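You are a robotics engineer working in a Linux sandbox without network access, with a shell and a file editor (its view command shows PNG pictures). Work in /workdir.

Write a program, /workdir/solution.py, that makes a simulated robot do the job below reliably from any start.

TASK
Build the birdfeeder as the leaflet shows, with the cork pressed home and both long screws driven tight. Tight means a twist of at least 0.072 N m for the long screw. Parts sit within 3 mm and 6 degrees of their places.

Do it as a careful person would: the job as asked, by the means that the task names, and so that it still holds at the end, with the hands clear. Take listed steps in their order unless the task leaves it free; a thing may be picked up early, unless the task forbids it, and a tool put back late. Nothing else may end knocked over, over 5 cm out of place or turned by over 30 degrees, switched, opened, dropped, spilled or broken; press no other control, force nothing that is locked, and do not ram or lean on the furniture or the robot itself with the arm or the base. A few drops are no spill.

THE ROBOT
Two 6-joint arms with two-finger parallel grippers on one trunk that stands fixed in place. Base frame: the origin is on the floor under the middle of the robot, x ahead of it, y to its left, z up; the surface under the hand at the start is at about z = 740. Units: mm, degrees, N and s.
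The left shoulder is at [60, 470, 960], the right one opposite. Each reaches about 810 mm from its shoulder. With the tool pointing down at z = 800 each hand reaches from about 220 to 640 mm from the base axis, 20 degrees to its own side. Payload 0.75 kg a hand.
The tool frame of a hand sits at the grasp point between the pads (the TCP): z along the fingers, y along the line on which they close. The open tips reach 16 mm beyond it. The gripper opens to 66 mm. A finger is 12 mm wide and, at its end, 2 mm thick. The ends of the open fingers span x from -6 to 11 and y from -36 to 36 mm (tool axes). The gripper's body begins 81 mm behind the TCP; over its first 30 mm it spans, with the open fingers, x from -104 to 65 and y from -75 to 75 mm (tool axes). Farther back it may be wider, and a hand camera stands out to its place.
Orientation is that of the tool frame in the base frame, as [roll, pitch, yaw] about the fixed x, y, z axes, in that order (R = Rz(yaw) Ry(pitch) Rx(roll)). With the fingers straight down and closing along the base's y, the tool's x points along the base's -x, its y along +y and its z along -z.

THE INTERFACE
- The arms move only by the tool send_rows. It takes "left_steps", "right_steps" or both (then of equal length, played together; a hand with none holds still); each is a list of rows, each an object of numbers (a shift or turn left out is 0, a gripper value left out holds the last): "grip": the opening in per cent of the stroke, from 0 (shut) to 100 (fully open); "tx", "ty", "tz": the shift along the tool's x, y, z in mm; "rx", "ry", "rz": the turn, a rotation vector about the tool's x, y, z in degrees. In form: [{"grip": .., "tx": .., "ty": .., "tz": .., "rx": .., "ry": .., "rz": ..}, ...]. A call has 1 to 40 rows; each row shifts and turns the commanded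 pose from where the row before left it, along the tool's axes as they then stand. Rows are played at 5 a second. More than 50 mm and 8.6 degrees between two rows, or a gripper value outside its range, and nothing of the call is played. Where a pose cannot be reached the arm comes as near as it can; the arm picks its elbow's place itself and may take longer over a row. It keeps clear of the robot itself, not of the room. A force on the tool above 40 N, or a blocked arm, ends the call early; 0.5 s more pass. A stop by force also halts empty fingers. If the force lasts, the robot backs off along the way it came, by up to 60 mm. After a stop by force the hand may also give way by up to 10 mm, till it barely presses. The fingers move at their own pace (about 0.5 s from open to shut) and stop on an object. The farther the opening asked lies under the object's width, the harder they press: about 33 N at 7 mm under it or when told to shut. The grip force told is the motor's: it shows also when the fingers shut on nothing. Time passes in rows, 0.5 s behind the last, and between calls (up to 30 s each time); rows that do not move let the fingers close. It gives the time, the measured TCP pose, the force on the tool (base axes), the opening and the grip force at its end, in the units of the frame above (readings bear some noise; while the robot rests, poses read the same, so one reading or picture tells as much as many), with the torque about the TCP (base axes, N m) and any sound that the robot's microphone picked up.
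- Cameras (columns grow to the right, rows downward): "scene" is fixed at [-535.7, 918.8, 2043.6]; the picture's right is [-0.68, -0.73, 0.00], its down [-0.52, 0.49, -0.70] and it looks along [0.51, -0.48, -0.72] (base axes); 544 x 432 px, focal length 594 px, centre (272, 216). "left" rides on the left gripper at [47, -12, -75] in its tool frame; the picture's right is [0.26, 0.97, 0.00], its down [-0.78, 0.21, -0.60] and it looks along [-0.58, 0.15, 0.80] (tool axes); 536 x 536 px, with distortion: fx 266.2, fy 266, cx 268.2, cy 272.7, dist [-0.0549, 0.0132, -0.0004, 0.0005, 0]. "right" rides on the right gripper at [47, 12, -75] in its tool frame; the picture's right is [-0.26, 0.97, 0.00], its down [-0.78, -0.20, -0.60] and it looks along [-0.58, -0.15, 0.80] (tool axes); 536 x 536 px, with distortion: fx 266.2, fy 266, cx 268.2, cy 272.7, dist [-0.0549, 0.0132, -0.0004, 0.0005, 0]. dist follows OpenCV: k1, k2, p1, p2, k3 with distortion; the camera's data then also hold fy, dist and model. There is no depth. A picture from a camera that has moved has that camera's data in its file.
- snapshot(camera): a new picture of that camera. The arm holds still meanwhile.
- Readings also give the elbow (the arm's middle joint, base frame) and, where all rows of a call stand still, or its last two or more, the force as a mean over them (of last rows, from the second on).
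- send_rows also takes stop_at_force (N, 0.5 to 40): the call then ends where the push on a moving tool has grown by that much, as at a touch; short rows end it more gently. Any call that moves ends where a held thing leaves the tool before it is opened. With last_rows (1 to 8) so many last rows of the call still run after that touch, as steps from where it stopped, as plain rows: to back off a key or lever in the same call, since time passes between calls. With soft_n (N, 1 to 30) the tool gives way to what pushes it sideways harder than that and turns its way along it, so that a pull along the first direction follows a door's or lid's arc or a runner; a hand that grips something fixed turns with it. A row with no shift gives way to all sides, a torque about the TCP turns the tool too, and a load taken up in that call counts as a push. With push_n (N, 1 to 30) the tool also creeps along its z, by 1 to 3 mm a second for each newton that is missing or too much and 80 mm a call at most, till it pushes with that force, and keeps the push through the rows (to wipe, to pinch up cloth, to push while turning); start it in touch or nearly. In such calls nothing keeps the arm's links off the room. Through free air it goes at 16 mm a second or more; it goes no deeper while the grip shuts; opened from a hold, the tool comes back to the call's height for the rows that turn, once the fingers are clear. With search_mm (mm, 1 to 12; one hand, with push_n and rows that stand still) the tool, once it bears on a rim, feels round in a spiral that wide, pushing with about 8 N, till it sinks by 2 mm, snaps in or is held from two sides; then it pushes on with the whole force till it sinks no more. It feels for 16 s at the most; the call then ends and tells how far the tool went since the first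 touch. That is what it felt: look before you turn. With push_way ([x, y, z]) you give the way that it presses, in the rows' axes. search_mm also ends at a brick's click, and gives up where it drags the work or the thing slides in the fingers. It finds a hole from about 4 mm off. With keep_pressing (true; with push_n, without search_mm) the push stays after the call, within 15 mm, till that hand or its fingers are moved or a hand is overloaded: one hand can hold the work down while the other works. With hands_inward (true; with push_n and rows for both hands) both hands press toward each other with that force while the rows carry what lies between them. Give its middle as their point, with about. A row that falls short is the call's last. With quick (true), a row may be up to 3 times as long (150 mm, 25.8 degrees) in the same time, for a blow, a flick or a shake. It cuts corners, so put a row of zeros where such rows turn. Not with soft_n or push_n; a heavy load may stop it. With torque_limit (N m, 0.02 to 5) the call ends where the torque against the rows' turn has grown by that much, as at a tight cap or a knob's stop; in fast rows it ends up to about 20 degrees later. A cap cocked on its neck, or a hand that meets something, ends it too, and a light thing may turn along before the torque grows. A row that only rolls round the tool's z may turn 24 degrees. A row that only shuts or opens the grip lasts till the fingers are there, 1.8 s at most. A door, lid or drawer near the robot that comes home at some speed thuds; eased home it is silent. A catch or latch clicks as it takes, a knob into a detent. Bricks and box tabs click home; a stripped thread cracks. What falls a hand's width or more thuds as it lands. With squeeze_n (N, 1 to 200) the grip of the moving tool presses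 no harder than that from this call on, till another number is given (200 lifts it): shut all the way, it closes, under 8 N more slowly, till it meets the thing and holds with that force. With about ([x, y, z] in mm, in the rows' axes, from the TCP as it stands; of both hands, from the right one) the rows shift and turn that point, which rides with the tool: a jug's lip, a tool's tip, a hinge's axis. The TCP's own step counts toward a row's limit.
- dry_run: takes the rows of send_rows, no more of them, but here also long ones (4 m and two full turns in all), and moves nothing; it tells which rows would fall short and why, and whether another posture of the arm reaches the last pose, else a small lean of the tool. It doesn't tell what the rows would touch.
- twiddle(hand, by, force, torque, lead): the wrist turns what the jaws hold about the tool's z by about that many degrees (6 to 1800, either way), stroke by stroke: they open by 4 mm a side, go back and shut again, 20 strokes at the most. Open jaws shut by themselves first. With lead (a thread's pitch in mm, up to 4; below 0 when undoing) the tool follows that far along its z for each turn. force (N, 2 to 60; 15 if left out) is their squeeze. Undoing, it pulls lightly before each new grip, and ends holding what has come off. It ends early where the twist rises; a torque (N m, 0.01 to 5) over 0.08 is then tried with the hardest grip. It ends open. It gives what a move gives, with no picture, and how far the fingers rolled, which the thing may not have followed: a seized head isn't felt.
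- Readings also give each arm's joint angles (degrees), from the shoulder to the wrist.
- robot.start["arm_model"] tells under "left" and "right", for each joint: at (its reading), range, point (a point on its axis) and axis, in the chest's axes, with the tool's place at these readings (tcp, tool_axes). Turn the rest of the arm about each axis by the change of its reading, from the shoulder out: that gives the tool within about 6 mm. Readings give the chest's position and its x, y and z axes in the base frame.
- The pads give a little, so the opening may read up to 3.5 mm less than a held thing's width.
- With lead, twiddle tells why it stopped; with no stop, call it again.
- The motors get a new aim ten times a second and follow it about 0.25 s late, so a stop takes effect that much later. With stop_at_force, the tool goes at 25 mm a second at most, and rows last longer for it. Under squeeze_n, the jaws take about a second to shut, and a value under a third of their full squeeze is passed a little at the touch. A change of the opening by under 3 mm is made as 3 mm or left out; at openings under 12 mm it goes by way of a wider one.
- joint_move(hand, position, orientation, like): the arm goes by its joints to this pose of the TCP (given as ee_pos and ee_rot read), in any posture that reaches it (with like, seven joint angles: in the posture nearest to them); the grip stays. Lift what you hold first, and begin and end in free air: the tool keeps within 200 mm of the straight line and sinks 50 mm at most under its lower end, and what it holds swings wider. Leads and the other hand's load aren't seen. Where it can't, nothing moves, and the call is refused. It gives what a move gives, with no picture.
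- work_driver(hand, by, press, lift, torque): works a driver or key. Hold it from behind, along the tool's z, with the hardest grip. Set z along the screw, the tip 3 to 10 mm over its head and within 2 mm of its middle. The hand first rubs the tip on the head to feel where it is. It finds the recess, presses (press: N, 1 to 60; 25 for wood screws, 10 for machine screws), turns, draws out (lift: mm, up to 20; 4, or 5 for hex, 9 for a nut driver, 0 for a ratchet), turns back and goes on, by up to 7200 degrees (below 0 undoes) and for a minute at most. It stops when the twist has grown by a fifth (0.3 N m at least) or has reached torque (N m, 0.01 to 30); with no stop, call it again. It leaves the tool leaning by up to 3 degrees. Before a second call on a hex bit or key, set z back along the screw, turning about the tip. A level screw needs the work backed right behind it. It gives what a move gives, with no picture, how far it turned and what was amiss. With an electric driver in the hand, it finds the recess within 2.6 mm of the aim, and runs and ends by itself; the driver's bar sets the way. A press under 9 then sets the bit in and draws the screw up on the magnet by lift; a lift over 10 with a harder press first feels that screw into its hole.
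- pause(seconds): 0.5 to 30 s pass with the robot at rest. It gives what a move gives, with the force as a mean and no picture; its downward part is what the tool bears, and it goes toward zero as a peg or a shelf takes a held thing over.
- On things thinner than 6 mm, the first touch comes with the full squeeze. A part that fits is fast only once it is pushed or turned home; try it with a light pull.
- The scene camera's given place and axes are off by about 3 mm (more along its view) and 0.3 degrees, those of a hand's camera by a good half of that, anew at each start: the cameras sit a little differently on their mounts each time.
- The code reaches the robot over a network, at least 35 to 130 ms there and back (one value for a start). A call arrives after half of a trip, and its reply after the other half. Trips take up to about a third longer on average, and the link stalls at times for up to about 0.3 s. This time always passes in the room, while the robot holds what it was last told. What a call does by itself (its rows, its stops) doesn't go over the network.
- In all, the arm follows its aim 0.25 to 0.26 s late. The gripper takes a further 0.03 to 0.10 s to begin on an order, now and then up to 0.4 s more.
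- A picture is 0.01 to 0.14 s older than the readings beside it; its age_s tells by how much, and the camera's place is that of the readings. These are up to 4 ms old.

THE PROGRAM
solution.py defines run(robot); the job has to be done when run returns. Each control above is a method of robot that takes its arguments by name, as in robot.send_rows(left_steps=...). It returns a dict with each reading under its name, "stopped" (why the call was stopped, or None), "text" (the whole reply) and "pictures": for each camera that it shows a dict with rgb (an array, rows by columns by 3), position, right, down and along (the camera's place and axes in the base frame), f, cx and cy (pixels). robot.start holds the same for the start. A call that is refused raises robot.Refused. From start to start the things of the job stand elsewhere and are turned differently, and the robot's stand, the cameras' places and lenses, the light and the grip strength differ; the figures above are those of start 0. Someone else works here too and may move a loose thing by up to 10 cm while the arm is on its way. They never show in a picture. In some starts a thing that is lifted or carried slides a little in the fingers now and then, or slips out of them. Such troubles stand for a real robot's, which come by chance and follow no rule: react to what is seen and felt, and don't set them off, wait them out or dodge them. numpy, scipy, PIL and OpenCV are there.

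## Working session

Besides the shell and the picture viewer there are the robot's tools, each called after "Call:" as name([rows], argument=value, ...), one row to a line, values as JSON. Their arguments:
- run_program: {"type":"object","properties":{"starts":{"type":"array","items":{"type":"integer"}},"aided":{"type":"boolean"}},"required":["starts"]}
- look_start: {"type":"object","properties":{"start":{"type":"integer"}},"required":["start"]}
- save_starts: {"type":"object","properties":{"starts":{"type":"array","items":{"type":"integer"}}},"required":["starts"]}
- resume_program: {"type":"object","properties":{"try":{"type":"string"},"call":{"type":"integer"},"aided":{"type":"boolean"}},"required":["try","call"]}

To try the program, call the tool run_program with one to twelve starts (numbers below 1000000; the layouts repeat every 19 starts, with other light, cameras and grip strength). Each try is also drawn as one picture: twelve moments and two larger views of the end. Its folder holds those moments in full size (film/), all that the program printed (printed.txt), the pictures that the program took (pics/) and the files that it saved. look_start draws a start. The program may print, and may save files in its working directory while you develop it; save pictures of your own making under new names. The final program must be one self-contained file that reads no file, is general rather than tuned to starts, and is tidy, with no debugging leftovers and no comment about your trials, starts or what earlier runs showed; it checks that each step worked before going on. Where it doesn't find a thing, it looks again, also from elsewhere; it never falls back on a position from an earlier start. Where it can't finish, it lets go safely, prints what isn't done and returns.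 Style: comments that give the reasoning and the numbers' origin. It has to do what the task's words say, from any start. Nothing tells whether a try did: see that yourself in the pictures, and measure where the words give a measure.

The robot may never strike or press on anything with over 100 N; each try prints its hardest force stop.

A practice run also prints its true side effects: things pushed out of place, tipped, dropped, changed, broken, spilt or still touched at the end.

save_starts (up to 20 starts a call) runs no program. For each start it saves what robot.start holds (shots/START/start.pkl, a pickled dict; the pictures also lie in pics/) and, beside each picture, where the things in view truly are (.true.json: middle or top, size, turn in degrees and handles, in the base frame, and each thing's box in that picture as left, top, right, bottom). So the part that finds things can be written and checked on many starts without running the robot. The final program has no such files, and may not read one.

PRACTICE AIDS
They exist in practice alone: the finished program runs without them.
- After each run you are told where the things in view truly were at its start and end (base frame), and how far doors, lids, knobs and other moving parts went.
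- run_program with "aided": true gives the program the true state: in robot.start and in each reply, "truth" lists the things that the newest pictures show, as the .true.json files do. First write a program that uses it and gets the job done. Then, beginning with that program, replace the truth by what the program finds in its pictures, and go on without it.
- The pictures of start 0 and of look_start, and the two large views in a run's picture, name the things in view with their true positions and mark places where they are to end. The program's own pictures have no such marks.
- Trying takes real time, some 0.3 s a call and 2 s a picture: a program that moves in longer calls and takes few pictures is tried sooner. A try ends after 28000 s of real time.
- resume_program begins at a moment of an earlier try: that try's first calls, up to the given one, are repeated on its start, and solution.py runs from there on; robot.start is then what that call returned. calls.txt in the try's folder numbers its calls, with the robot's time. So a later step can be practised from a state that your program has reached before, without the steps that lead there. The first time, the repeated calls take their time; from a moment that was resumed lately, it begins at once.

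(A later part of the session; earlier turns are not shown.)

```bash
s=s.replace('''        self.bench.travel(hand, hand.joints_for(shifted(goal.T, HOVER * EZ) @ inv(thing.T)))
''','''        postures = [hand.joints_for(shifted(goal.T, height * EZ) @ inv(thing.T)) for height in (HOVER, 0)]
        self.bench.make_way(hand, postures)
        self.bench.travel(hand, postures[0])
''')
s=s.replace('''        bench.travel(hand, hand.joints_for(tool(goal.entry + HOVER)))
        postures = [hand.joints_for(T) for T in (tool(goal.entry + 3), tool(goal.short), hand.standoff(tool(goal.short), hand.grasp.depth + 45))
                    if T is not None]
''','''        poses = tool(goal.entry + HOVER), tool(goal.short), hand.standoff(tool(goal.short), hand.grasp.depth + 45)
        postures = [None if T is None else hand.joints_for(T) for T in poses]
        bench.make_way(hand, postures)
        bench.travel(hand, postures[0])
''').replace("[q for q in postures if q is not None] + [hand.q])","[q for q in postures if q is not None])")
open(p,'w').write(s)
p='/workdir/src/h_bench.py'; s=open(p).read()
s=s.replace("< 30 for q in postures):","< 30 for q in postures if q is not None):")
open(p,'w').write(s)
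E
cat > dev/plantest.py <<'E'
"offline: the whole job with a perfect world (no pictures)"
exec(open('/workdir/dev/sv.py').read())
from fake import Fake
import traceback
Hand.lag=lambda s,q,way: np.zeros(6)
Hand.learn_lag=lambda *a: None
def open_to(s,w):
    if w==0: w=getattr(s,'next_size',0)
    s.send([{'grip':s.grip_of(w)}]); return w
Hand.open_to=open_to
_close=Handling.close_on
def close_on(s,hand,thing,grasp): hand.next_size=grasp.size; return _close(s,hand,thing,grasp)
Handling.close_on=close_on
def look(s,hand,*things): s.bench.robot.n+=1; s.bench.robot.pics+=1; return True
Handling.look=look
Survey.draw_outlooks=lambda s,h:[]
LEAF={0:(742,184,-87),1:(749,279,-100),2:(783,232,-86),3:(795,116,-88),4:(793,302,-91),5:(717,222,-96),6:(675,123,-86),7:(755,214,-91),8:(785,238,-87),9:(668,260,-99),10:(768,224,-99)}
def stock(s):
    b=s.bench; tr=truths(LAY[b.robot.layout]); sx=[T for k,T in tr if k is PANE_RACK][0][0,3]-490
    x,y,a=LEAF.get(b.robot.layout,(740+sx,200,-90)); tr.append((LEAFLET,flat(x,y,740,a)))
    for k,T in tr:
        if k not in (PANE,SCREW,HAND_DRIVER):
            if k is PERCH: T=flat(*T[:2,3],746 if T[2,3]<750 else 755.7,yaw_of(T))
            s.fill(b.add(k,T,lying(k,1,1)))
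    s.base=b.of(BASE)[0]; b.unseen=[]; b.park(b.left); b.park(b.right)
Survey.take_stock=stock
for lay in map(int,sys.argv[1].split(',')):
    r=Fake(globals(),lay); r.layout=lay; r.pics=0; t0=time.time(); NOTEF[0]=open(f'/workdir/tmp/plan{lay}.txt','w')
    try: j=Job(r); j.build(); res='ok'
    except Trouble as e: res='TROUBLE '+str(e)
    except Exception: res=traceback.format_exc()
    L=open(f'/workdir/tmp/plan{lay}.txt').read().split('\n')
    print(lay,res,'calls',r.n,'pics',r.pics,'sim %.0f'%r.t,'cpu %.0f'%(time.time()-t0),' '.join(l.split()[1][:3]+l.split()[2][0]+'%.0f'%float(l.split()[4]) for l in L if l.startswith('plan')),[l[4:] for l in L if l.startswith('way')][:1],flush=True)
E
python dev/plantest.py 2; grep -v "^  " tmp/plan2.txt
```

```text
the wedge: the wedge does not go in
the wedge: the wedge does not go in
the wedge: the wedge does not go in
the wedge: the wedge does not go in
the wedge: the wedge does not go in
the wedge: the wedge does not go in
the wedge: the wedge does not go in
the wedge: the wedge does not go in
2 TROUBLE gave up on the wedge calls 324 pics 171 sim 405 cpu 3 wedr2 wedr3 wedr2 wedr2 wedr2 wedr2 wedr2 wedr2 wedr2 ["1.13 [338. 30.] ['wedge']"]
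way 1.13 [338. 30.] ['wedge']
plan wedge right cost 2.20 grasp [ 0. 20. 0.] goal [ 420. -440. 740.] -90.00 0.00
grip wedge 40 [-0. 0. 0. 0. -0. 0.]
way 0.13 [338. 30.] []
drag left 2.10 [ -7.5 -71.  34.3] 14
grip base 8 [-0. -0. 0. 0. -0. -0.]
dragged [338. 30. 740.] -90.00
plan wedge right cost 3.31 grasp [ 0. 10. 0.] goal [338. 30. 756.] -90.00 0
grip wedge 40 [ 0. 0. -0. 0. 0. 0.]
watch own 0.40 with 0.49 [323.3 158. 874.7]
TROUBLE the wedge the wedge does not go in
plan wedge right cost 2.41 grasp [ 0. 10. 0.] goal [338. 30. 756.] -90.00 0
watch own 0.40 with 0.40 [323.3 158. 874.7]
TROUBLE the wedge the wedge does not go in
plan wedge right cost 2.41 grasp [ 0. 10. 0.] goal [338. 30. 756.] -90.00 0
watch own 0.40 with 0.40 [323.3 158. 874.7]
TROUBLE the wedge the wedge does not go in
plan wedge right cost 2.41 grasp [ 0. 10. 0.] goal [338. 30. 756.] -90.00 0
watch own 0.40 with 0.40 [323.3 158. 874.7]
TROUBLE the wedge the wedge does not go in
plan wedge right cost 2.41 grasp [ 0. 10. 0.] goal [338. 30. 756.] -90.00 0
watch own 0.40 with 0.40 [323.3 158. 874.7]
TROUBLE the wedge the wedge does not go in
plan wedge right cost 2.41 grasp [ 0. 10. 0.] goal [338. 30. 756.] -90.00 0
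watch own 0.40 with 0.40 [323.3 158. 874.7]
TROUBLE the wedge the wedge does not go in
plan wedge right cost 2.41 grasp [ 0. 10. 0.] goal [338. 30. 756.] -90.00 0
watch own 0.40 with 0.40 [323.3 158. 874.7]
TROUBLE the wedge the wedge does not go in
plan wedge right cost 2.41 grasp [ 0. 10. 0.] goal [338. 30. 756.] -90.00 0
watch own 0.40 with 0.40 [323.3 158. 874.7]
TROUBLE the wedge the wedge does not go in
```

```bash
cd /workdir && ls -la . src dev && wc -l src/*
```

```text
.:
total 44
drwxr-xr-x  9 agent agent 4096 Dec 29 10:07 .
drwxr-xr-x 22 root  root  4096 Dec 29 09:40 ..
drwxr-xr-x  3 agent agent 4096 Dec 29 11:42 dev
drwxr-xr-x  2 agent agent 4096 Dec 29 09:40 pics
drwxr-xr-x 23 agent agent 4096 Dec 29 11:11 runs
drwxr-xr-x 21 agent agent 4096 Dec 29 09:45 shots
-rw-r--r--  1 agent agent 1412 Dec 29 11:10 solution.py
drwxr-xr-x  2 agent agent 4096 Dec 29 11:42 src
drwxr-xr-x  3 agent agent 4096 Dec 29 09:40 start0
drwxr-xr-x  3 agent agent 4096 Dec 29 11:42 tmp

dev:
total 176
drwxr-xr-x 3 agent agent 4096 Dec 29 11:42 .
drwxr-xr-x 9 agent agent 4096 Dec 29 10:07 ..
drwxr-xr-x 2 agent agent 4096 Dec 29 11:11 __pycache__
-rw-r--r-- 1 agent agent 1321 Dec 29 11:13 c1.py
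-rw-r--r-- 1 agent agent 1395 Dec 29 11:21 c2.py
-rw-r--r-- 1 agent agent 2036 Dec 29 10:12 cal.py
-rw-r--r-- 1 agent agent 6143 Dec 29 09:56 eba.py
-rw-r--r-- 1 agent agent 1173 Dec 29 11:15 f1.py
-rw-r--r-- 1 agent agent 1587 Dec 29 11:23 f2.py
-rw-r--r-- 1 agent agent 1235 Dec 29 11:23 f3.py
-rw-r--r-- 1 agent agent 2484 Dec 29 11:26 f4.py
-rw-r--r-- 1 agent agent 1208 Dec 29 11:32 f5.py
-rw-r--r-- 1 agent agent 1723 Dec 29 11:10 fake.py
-rw-r--r-- 1 agent agent 2430 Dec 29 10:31 fing.py
-rw-r--r-- 1 agent agent  976 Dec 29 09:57 k0.py
-rw-r--r-- 1 agent agent 1141 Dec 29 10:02 k1.py
-rw-r--r-- 1 agent agent 1429 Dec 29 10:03 k2.py
-rw-r--r-- 1 agent agent 2564 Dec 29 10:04 k3.py
-rw-r--r-- 1 agent agent 3803 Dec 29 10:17 k4.py
-rw-r--r-- 1 agent agent 3179 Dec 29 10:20 k5.py
-rw-r--r-- 1 agent agent  958 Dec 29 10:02 kin0.py
-rw-r--r-- 1 agent agent 2298 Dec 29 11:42 lib.py
-rw-r--r-- 1 agent agent 1688 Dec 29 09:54 m0.py
-rw-r--r-- 1 agent agent 1121 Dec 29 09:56 m1.py
-rw-r--r-- 1 agent agent 4454 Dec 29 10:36 m2.py
-rw-r--r-- 1 agent agent  204 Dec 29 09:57 models.py
-rw-r--r-- 1 agent agent 3785 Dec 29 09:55 pba.py
-rw-r--r-- 1 agent agent  744 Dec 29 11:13 pics.py
-rw-r--r-- 1 agent agent 1894 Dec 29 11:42 plantest.py
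-rw-r--r-- 1 agent agent 1794 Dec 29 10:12 rect.py
-rw-r--r-- 1 agent agent 1303 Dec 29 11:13 sv.py
-rw-r--r-- 1 agent agent 2460 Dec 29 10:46 t1.py
-rw-r--r-- 1 agent agent 1164 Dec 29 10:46 t2.py
-rw-r--r-- 1 agent agent  514 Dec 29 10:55 t3.py
-rw-r--r-- 1 agent agent 1338 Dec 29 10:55 t4.py
-rw-r--r-- 1 agent agent 1291 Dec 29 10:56 t5.py
-rw-r--r-- 1 agent agent  630 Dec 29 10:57 t6.py
-rw-r--r-- 1 agent agent  361 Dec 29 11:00 t7.py
-rw-r--r-- 1 agent agent  832 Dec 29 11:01 t8.py
-rw-r--r-- 1 agent agent 3717 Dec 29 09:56 view0.py
-rw-r--r-- 1 agent agent 1838 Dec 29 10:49 wrap.py
-rw-r--r-- 1 agent agent 1265 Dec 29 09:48 xlib.py

src:
total 136
drwxr-xr-x 2 agent agent  4096 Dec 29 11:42 .
drwxr-xr-x 9 agent agent  4096 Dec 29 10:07 ..
-rw-r--r-- 1 agent agent  2585 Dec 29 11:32 a_geom.py
-rw-r--r-- 1 agent agent  8023 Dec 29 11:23 b_shape.py
-rw-r--r-- 1 agent agent  8083 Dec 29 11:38 c_parts.py
-rw-r--r-- 1 agent agent 10829 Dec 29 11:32 d_arm.py
-rw-r--r-- 1 agent agent 13344 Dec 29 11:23 e_view.py
-rw-r--r-- 1 agent agent  6664 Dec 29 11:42 f_hand.py
-rw-r--r-- 1 agent agent  4852 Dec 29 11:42 g_space.py
-rw-r--r-- 1 agent agent  5475 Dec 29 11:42 h_bench.py
-rw-r--r-- 1 agent agent  7696 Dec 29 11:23 i_find.py
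-rw-r--r-- 1 agent agent 10915 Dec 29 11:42 j_survey.py
-rw-r--r-- 1 agent agent 10990 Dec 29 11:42 k_plan.py
-rw-r--r-- 1 agent agent 10740 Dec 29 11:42 l_moves.py
-rw-r--r-- 1 agent agent 10167 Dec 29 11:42 m_job.py
   103 src/a_geom.py
   145 src/b_shape.py
   141 src/c_parts.py
   231 src/d_arm.py
   228 src/e_view.py
   131 src/f_hand.py
    80 src/g_space.py
   105 src/h_bench.py
   127 src/i_find.py
   194 src/j_survey.py
   193 src/k_plan.py
   220 src/l_moves.py
   185 src/m_job.py
  2083 total
```

```bash
cd /workdir && cat src/a_geom.py src/b_shape.py src/c_parts.py
```

```text
import functools
import itertools
import math

import cv2
import numpy as np
from scipy.spatial import ConvexHull
from scipy.spatial.transform import Rotation

# ----------------------------------------------------------------------------
# Poses: 4 x 4 matrices in mm. A twist is (shift in mm, rotation vector in rad).
# ----------------------------------------------------------------------------
DEG = math.pi / 180
EX, EY, EZ = np.eye(3)


def turn(axis, degrees):
    return cv2.Rodrigues(np.asarray(axis, float) * degrees * DEG)[0]


def pose(at=(0, 0, 0), axes=None):
    result = np.eye(4)
    result[:3, 3] = at
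    if axes is not None:
        result[:3, :3] = axes
    return result


def flat(x, y, z, yaw=0.0):
    """An upright pose."""
    return pose((x, y, z), turn(EZ, yaw))


def inv(T):
    return pose(-T[:3, :3].T @ T[:3, 3], T[:3, :3].T)


def apply(T, points):
    return np.asarray(points, float) @ T[:3, :3].T + T[:3, 3]


def shifted(T, by):
    return pose(T[:3, 3] + by, T[:3, :3])


def from_twist(twist):
    twist = np.asarray(twist, float)
    return pose(twist[:3], cv2.Rodrigues(twist[3:].copy())[0])


def to_twist(T):
    R = T[:3, :3]
    axis = np.array([R[2, 1] - R[1, 2], R[0, 2] - R[2, 0], R[1, 0] - R[0, 1]]) / 2
    sin, cos = np.linalg.norm(axis), (np.trace(R) - 1) / 2
    if cos < -0.9:
        return np.r_[T[:3, 3], Rotation.from_matrix(R).as_rotvec()]
    return np.concatenate([T[:3, 3], axis * math.atan2(sin, cos) / max(sin, 1e-12)])


def skew(v):
    return np.array([[0, -v[2], v[1]], [v[2], 0, -v[0]], [-v[1], v[0], 0]])


def adjoint(T):
    """Carries a twist in T's own frame over to the frame that T is given in."""
    A = np.zeros((6, 6))
    A[:3, :3] = A[3:, 3:] = T[:3, :3]
    A[:3, 3:] = skew(T[:3, 3]) @ T[:3, :3]
    return A


def unit(v):
    v = np.asarray(v, float)
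    return v / np.maximum(np.linalg.norm(v, axis=-1, keepdims=True), 1e-9)


def wrap(degrees, period=360.0):
    return (degrees + period / 2) % period - period / 2


def heading(v):
    return math.degrees(math.atan2(v[1], v[0]))


def yaw_of(T):
    return heading(T[:3, 0])


def angle_between(a, b):
    return math.degrees(math.acos(np.clip(unit(a) @ unit(b), -1, 1)))


def spread(mm, degrees):
    """Six standard deviations of a twist."""
    return np.r_[np.broadcast_to(mm, 3), np.broadcast_to(degrees, 3) * DEG]




def scatter_about(frame, deviations):
    """The covariance of a twist that has these deviations at the frame's origin and along its axes."""
    A = adjoint(frame)
    return A @ np.diag(np.square(deviations)) @ A.T
# ----------------------------------------------------------------------------
# Shapes: convex prisms, whose creases a picture shows as edges.
# ----------------------------------------------------------------------------
class Prism:
    """A convex outline drawn out along an axis; the outline's coordinates are the two next axes."""

    def __init__(self, outline, axis, low, high, sharp=True):
        outline = np.asarray(outline, float)
        n = len(outline)
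        self.sharp = sharp
        self.corners = np.roll(np.vstack([np.c_[np.full(n, end), outline] for end in (low, high)]), axis, 1)
        side = np.roll(outline, -1, 0) - outline
        out = unit(np.c_[side[:, 1], -side[:, 0]])
        out *= np.sign(out[0] @ (outline[0] - outline.mean(0)))
        up = math.copysign(1, high - low)
        self.normals = np.roll(np.vstack([np.c_[np.zeros(n), out], [-up, 0, 0], [up, 0, 0]]), axis, 1)
        self.offsets = (self.normals @ self.corners.T).max(1)
        # Each crease: its two corners and its two faces.
        self.creases = [c for i in range(n) for c in (
            (i, (i + 1) % n, i, n), (n + i, n + (i + 1) % n, i, n + 1), (i, n + i, i, (i - 1) % n))]


class Hull:
    """The convex hull of some points; it hides and obstructs, but is never looked for."""
    sharp = False

    def __init__(self, points):
        self.corners = np.array(points, float)
        hull = ConvexHull(self.corners)
        planes = np.unique(hull.equations.round(4), axis=0)
        self.normals, self.offsets = planes[:, :3], -planes[:, 3]
        self.creases = {tuple(sorted(pair)) for face in hull.simplices for pair in itertools.combinations(face, 2)}


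def box(x0, x1, y0, y1, z0, z1, sharp=True):
    return Prism([(x0, y0), (x1, y0), (x1, y1), (x0, y1)], 2, z0, z1, sharp)


def drum(radius, axis, low, high, centre=(0, 0)):
    """A cylinder; its edges are given as rings and rods."""
    a = np.arange(12) * math.pi / 6
    return Prism(0.98 * radius * np.c_[np.cos(a), np.sin(a)] + centre, axis, low, high, sharp=False)


class Shape:
    """rings: (centre, normal of the face, radius, is a hole).
    rods: (end, end, radius, radius) and, for a rounded edge, the way that it faces.
    lines: (end, end, normal, normal) for edges that no prism has."""

    def __init__(self, prisms, rings=(), rods=(), lines=(), step=3.0, skip=None):
        self.prisms, self.rings, self.rods, self.step = prisms, rings, rods, step
        self.corners = np.vstack([p.corners for p in prisms])
        self.middle = (self.corners.min(0) + self.corners.max(0)) / 2
        self.half = np.ptp(self.corners, axis=0) / 2
        self.radius = np.linalg.norm(self.corners - self.middle, axis=1).max()
        wire = np.vstack([np.linspace(a, b, 2 + int(np.linalg.norm(b - a) / max(step, 5)))
                          for p in prisms for a, b in (p.corners[list(c[:2])] for c in p.creases)])
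        self.wire = wire[np.unique(np.rint(wire / 2), axis=0, return_index=True)[1]]
        most = max(len(p.offsets) for p in prisms)
        self.normals = np.array([np.resize(p.normals, (most, 3)) for p in prisms])
        self.offsets = np.array([np.resize(p.offsets, most) for p in prisms])
        self.lines = [(p.corners[a], p.corners[b], p.normals[f], p.normals[g])
                      for p in prisms if p.sharp for a, b, f, g in p.creases]
        own = len(self.lines)
        self.lines += [tuple(np.array(line, float)) for line in lines]
        rows = []
        for k, (a, b, n1, n2) in enumerate(self.lines):
            length = np.linalg.norm(b - a)
            count = max(1, round((length - 2) / step))
            for t in (1 + (np.arange(count) + 0.5) / count * (length - 2)) / length:
                rows.append(np.r_[a + t * (b - a), (b - a) / length, n1, n2, k, t])
        for k, (centre, normal, radius, hole) in enumerate(rings, len(self.lines)):
            u = unit(np.cross(normal, EX if abs(normal[0]) < 0.9 else EY))
            v = np.cross(normal, u)
            for t in np.linspace(0, 2 * math.pi, max(12, int(2 * math.pi * radius / step)), endpoint=False):
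                out = u * math.cos(t) + v * math.sin(t)
                rows.append(np.r_[centre + radius * out, np.cross(normal, out), normal, normal if hole else out, k, t])
        rows = np.array(rows).reshape(-1, 14)
        point, n1, n2 = rows[:, :3], rows[:, 6:9], rows[:, 9:12]
        # Where prisms abut there is no crease: the space just outside a face is then filled.
        buried = np.zeros(len(rows), bool)
        for a, b in ((n1, n2), (n2, n1)):
            buried |= self.distance(point + 0.3 * a - 0.3 * unit(b - a * (a * b).sum(1, keepdims=True))) < 0
        buried &= rows[:, 12] < own
        if skip:
            buried |= skip(*point.T)
        self.samples = rows[~buried]

    def distance(self, points):
        """How far the points lie outside the shape at least; below zero inside."""
        beyond = self.normals.reshape(-1, 3) @ points.T - self.offsets.reshape(-1, 1)
        return beyond.reshape(self.offsets.shape + (-1,)).max(1).min(0)

    def near(self, points, reach):
        return points[(np.abs(points - self.middle) < self.half + reach).all(1)]

    def hides(self, eye, points, margin=-0.15):
        """Which points the shape, grown by the margin, hides from the eye; all in the shape's frame."""
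        sight = points - eye
        closest = np.clip(sight @ (self.middle - eye) / (sight * sight).sum(1), 0, 1)
        hidden = np.linalg.norm(eye + closest[:, None] * sight - self.middle, axis=1) < self.radius + 1
        if hidden.any():
            room = (self.offsets + margin - self.normals @ eye).astype(np.float32)[..., None]
            rate = self.normals.astype(np.float32) @ sight[hidden].T.astype(np.float32)
            with np.errstate(divide='ignore', invalid='ignore'):
                t = room / rate
            enter = np.where(rate < 0, t, 0).max(1)
            leave = np.where(rate >= 0, t, 1).min(1)
            hidden[hidden] = (np.maximum(enter, 0) < np.minimum(leave, 1)).any(0)
        return hidden

    def edges(self, eye):
        """Edge samples facing the eye, as rows of point, tangent, two normals, line number, parameter."""
        rows = self.samples
        sight = unit(eye - rows[:, :3])
        facing = np.maximum((sight * rows[:, 6:9]).sum(1), (sight * rows[:, 9:12]).sum(1))
        found = [rows[facing > 0.05]]
        for k, (a, b, ra, rb, *faces) in enumerate(self.rods):
            a, b = np.array(a, float), np.array(b, float)
            count = max(2, round(np.linalg.norm(b - a) / self.step))
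            t = ((np.arange(count) + 0.5) / count)[:, None]
            axis, radius = unit(b - a), ra + t * (rb - ra)
            toward = eye - a - ((eye - a) @ axis) * axis
            # The outline is where the surface's normal stands square to the line of sight.
            cos = (ra + (rb - ra) * ((eye - a) @ axis) / np.linalg.norm(b - a)) / (np.linalg.norm(toward) + 1e-6)
            if abs(cos) < 0.9:
                for side in (-1, 1):
                    out = cos * unit(toward) + side * math.sqrt(1 - cos ** 2) * np.cross(axis, unit(toward))
                    if faces and out @ unit(faces[0]) < math.sqrt(0.5):
                        continue
                    fixed = np.r_[unit(b - a + (rb - ra) * out), out, out, -1 - 2 * k - (side > 0)]
                    found.append(np.c_[a + t * (b - a) + radius * out, np.tile(fixed, (count, 1)), t])
        return np.vstack(found)


def gap(a, Ta, b, Tb, enough=25.0):
    """The room between two shapes, up to enough. Two convex bodies meet with an edge in the other."""
    between = inv(Ta) @ Tb
    if np.linalg.norm(apply(between, b.middle) - a.middle) > a.radius + b.radius + enough:
        return enough
    for shape, other, T in ((a, b, between), (b, a, inv(between))):
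        points = shape.near(apply(T, other.wire), max(enough, 0))
        if len(points):
            enough = min(enough, shape.distance(points).min())
    return enough


# ----------------------------------------------------------------------------
# The kit. Sizes are in mm, measured in close pictures of the parts. A thing's frame lies in the
# middle of its underside as it stands, with x along the feeder's ridge (a perch's: on its axis).
# ----------------------------------------------------------------------------
TABLE = 740.0
SIGNS = (-1, 1)
FLOOR = 16.0                     # the tray's floor
GABLE_X = 75.0                   # gables and screws stand this far from the middle
RIDGE = FLOOR + 100 + 17.8       # floor, gable and ridge board
FOOT = 2.2                       # the hanger's foot
SCREW_LENGTH, SCREW_HEAD = 132.0, 4.0


def on_table(x, y, z):
    """Edges on the table are lost in their own shadow."""
    return z < 0.5


def base_shape():
    prisms = [box(-110, 110, -75, 75, 0, FLOOR)]
    for s in SIGNS:
        prisms += [box(-110, 110, s * 67, s * 75, FLOOR, 28), box(s * 102, s * 110, -67, 67, FLOOR, 28),
                   box(s * 59.5, s * 65.5, -56.5, 56.5, FLOOR, 25), box(s * 84.5, s * 90.5, -56.5, 56.5, FLOOR, 25),
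                   box(-59.5, 59.5, s * 20.8, s * 25.2, FLOOR, 21)]
        for t in SIGNS:
            prisms += [box(s * 65.5, s * 84.5, t * 50.5, t * 56.5, FLOOR, 25), box(s * 86, s * 110, t * 75, t * 107.3, 0, 10),
                       box(s * 86, s * 110, t * 80.7, t * 87.5, 10, 20), box(s * 86, s * 110, t * 100.5, t * 107.3, 10, 20),
                       box(s * 103, s * 110, t * 87.5, t * 100.5, 10, 20)]
    return Shape(prisms, [((s * GABLE_X, 0, FLOOR), EZ, 2.7, True) for s in SIGNS], skip=on_table)


def gable_shape():
    """The grooves, 4.4 wide and 6 deep, are in the +x face."""
    def outline(*ys):
        return [(ys[-1], 0), (ys[0], 0)] + [(y, min(100, 100 - 0.462 * (abs(y) - 22))) for y in ys]

    prisms = [Prism(outline(-50, -22, 22, 50), 0, -9, 3), Prism(outline(-34, -22, 22, 34), 0, 3, 9)]
    for s in SIGNS:
        prisms += [Prism(outline(s * 38.4, s * 50), 0, 3, 9), box(3, 9, s * 34, s * 38.4, 0, 22.5)]
    return Shape(prisms, [((0, 0, 100), EZ, 3.35, True)], step=2.5)


def roof_shape():
    prisms = [box(-110, 110, -22, 22, 24.2, 42)]
    prisms += [Prism([(s * 22, 24.2), (s * 73.9, 0), (s * 74, 6.7), (s * 22, 31.1)], 0, -110, 110) for s in SIGNS]
    return Shape(prisms, [((x, 0, 42), EZ, r, True) for x, r in ((-GABLE_X, 3.7), (0, 13.5), (GABLE_X, 3.7))])


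def hanger_shape():
    prisms, rings = [box(-60.4, 60.4, -11.9, 11.9, 35.6, 37.6), drum(12.5, 1, -2.4, 2.4, (49.7, 0))], []
    for s in SIGNS:
        prisms += [box(s * 60.4, s * 62.4, -11.9, 11.9, 0, 37.6), box(s * 62.4, s * 88, -11.9, 11.9, 0, FOOT)]
        rings += [((s * GABLE_X, 0, FOOT), EZ, 3.5, True), ((0, s * 2.4, 49.7), s * EY, 12.5, False),
                  ((0, s * 2.4, 49.7), s * EY, 7.9, True)]
    return Shape(prisms, rings, step=2)


def driver_shape():
    """From the bit's tip up: shaft, nose with the way bar, rounded body with a black pad on each x face."""
    c, r = 14.8, 6.2
    prisms = [Prism([(20.7, c), (c, 20.7), (-c, 20.7), (-20.7, c), (-20.7, -c), (-c, -20.7), (c, -20.7), (20.7, -c)],
                    2, 101, 207.5, False),
              drum(14, 2, 78, 101), drum(3, 2, 0, 78), box(-4.5, 4.5, -24, 24, 79, 90, False)]
    rods, lines = [((0, 0, 84), (0, 0, 100), 14.1, 14.1), ((0, 0, 8), (0, 0, 72), 3.1, 3.1)], []
    for s, t in itertools.product(SIGNS, SIGNS):
        z = 154.2 + t * (53.8 - r)
        rods += [((s * c, t * c, 100.4 + r), (s * c, t * c, 208 - r), r, r, (s, t, 0)),
                 ((s * c, -c, z), (s * c, c, z), r, r, (s, 0, t)), ((-c, s * c, z), (c, s * c, z), r, r, (0, s, t))]
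        lines += [((s * 21, t * 13.6, 114.2), (s * 21, t * 13.6, 178.5), s * EX, s * EX),
                  ((s * 21, -13.6, 146.3 + t * 32.2), (s * 21, 13.6, 146.3 + t * 32.2), s * EX, s * EX)]
    return Shape(prisms, (), rods, lines, step=2.5)


def pane_rack_shape():
    rails = [box(-84.8, 84.8, s * 30 + t * 2.4, s * 30 + t * 10, 7.6, 27.8) for s in SIGNS for t in SIGNS]
    return Shape([box(-84.8, 84.8, -49.7, 49.7, 0, 7.6)] + rails, skip=on_table)


def perch_rack_shape():
    prisms = [box(-62.3, 62.3, -5.8, 5.8, 0, 4.8)]
    for s in SIGNS:
        prisms += [box(s * 62.3, s * 78, -45, 45, 0, 9.7)]
        prisms += [box(s * 62.3, s * 78, c + t * 7.2, c + t * 11.6, 9.7, 15.7) for c in (-28.2, 28.2) for t in SIGNS]
    return Shape(prisms, skip=on_table)


class Kind:
    """colour: its class in View.colours. least: the support below which a fit is taken for chance, some 0.7
    of what a right one has. mass: kg, from its volume. symmetry: the turn about z that leaves it the same.
    lift: how far it must rise to come clear of a rack. entry: how deep it goes into its seat.
    rests: the poses in which it is found on the table."""

    def __init__(self, name, shape, colour, least, mass=0.0, symmetry=180, lift=25, entry=0, rests=(np.eye(4),)):
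        self.name, self.shape, self.colour, self.least, self.mass = name, shape, colour, least, mass
        self.symmetry, self.lift, self.entry, self.rests = symmetry, lift, entry, rests


BASE = Kind('base', base_shape(), 'wood', 0.45, 0.35)
WEDGE = Kind('wedge', Shape([Prism([(-20, 0), (20, 0), (20, 12.7), (0, 31.8), (-20, 12.7)], 0, -59, 59)], step=2),
             'wood', 0.2, 0.05, entry=9)
PERCH = Kind('perch', Shape([drum(6, 0, -102, 102)], [((s * 102, 0, 0), s * EX, 6, False) for s in SIGNS],
                            [((-102, 0, 0), (102, 0, 0), 6, 6)], step=2),
             'pale', 0.28, 0.015, entry=10, rests=(pose((0, 0, 6)), pose((0, 0, 15.7))))
GABLE = Kind('gable', gable_shape(), 'wood', 0.3, 0.09, symmetry=360, entry=9)
PANE = Kind('pane', Shape([box(-71.4, 71.4, -1.5, 1.5, 0, 68)], step=2.5,
                          skip=lambda x, y, z: (np.abs(x) > 68) & (np.abs(z - 34) > 31)),
            'grey', 0.22, 0.035, lift=32, entry=72)
ROOF = Kind('roof', roof_shape(), 'green', 0.4, 0.2, entry=6)
CORK = Kind('cork', Shape([drum(17, 2, 12, 23.3), drum(11.3, 2, 0, 12)],
                          [((0, 0, 23.2), EZ, 16.9, False), ((0, 0, 12.3), -EZ, 16.9, False)],
                          [((0, 0, 13), (0, 0, 22), 17, 17)], step=1.5), 'pale', 0.28, 0.005, symmetry=15, entry=12)
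HANGER = Kind('hanger', hanger_shape(), 'grey', 0.25, 0.1)
SCREW = Kind('screw', Shape([drum(2, 2, 0, 128), drum(4.5, 2, 128, 132)],
                            [((0, 0, 131.8), EZ, 4.4, False), ((0, 0, 128), -EZ, 4.4, False)],
                            [((0, 0, 2), (0, 0, 127), 2, 2), ((0, 0, 128), (0, 0, 132), 4.5, 4.5)], step=2),
             'grey', 0.18, 0.013, symmetry=15, lift=68, entry=RIDGE + FOOT - FLOOR)
DRIVER = Kind('driver', driver_shape(), 'red', 0.18, 0.3, lift=66, entry=52)
PANE_RACK = Kind('pane rack', pane_rack_shape(), 'pale', 0.33)
PERCH_RACK = Kind('perch rack', perch_rack_shape(), 'pale', 0.3)
SCREW_BLOCK = Kind('screw block', Shape([box(-46, 46, -20.3, 20.3, 0, 62)], skip=on_table), 'pale', 0.3)
DRIVER_BLOCK = Kind('driver block', Shape([box(-96, 96, -32, 32, 0, 70)],
                                          [((s * 41.5, 0, 70), EZ, 4, True) for s in SIGNS], skip=on_table), 'pale', 0.3)
HAND_DRIVER = Kind('hand driver', Shape([drum(18, 2, 90, 197), drum(3, 2, 70, 90)]), 'pale', 1.0)
LEAFLET = Kind('leaflet', Shape([Prism([(-96, 0), (96, 0), (57, 265)], 0, -210, 210, False)], step=6,
                                lines=[((s * 211, -93, 5), (s * 211, 55, 261), (0, -0.87, 0.5), s * EX) for s in SIGNS]
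                                + [((-211, -93.5, 4.5), (211, -93.5, 4.5), (0, -0.87, 0.5), (0, -0.87, 0.5))]),
               'grey', 0.3, symmetry=360)

# Where the leaflet puts each part, in the base's frame.
SEATS = {
    WEDGE: [flat(0, 0, FLOOR)],
    PERCH: [flat(0, s * 94, 16) for s in SIGNS],
    GABLE: [flat(-GABLE_X, 0, FLOOR), flat(GABLE_X, 0, FLOOR, 180)],
    PANE: [flat(0, s * 36.2, FLOOR + 22.5) for s in SIGNS],
    ROOF: [flat(0, 0, RIDGE - 42)],
    CORK: [flat(0, 0, RIDGE - 12)],
    HANGER: [flat(0, 0, RIDGE)],
    SCREW: [flat(s * GABLE_X, 0, FLOOR) for s in SIGNS],
}
```

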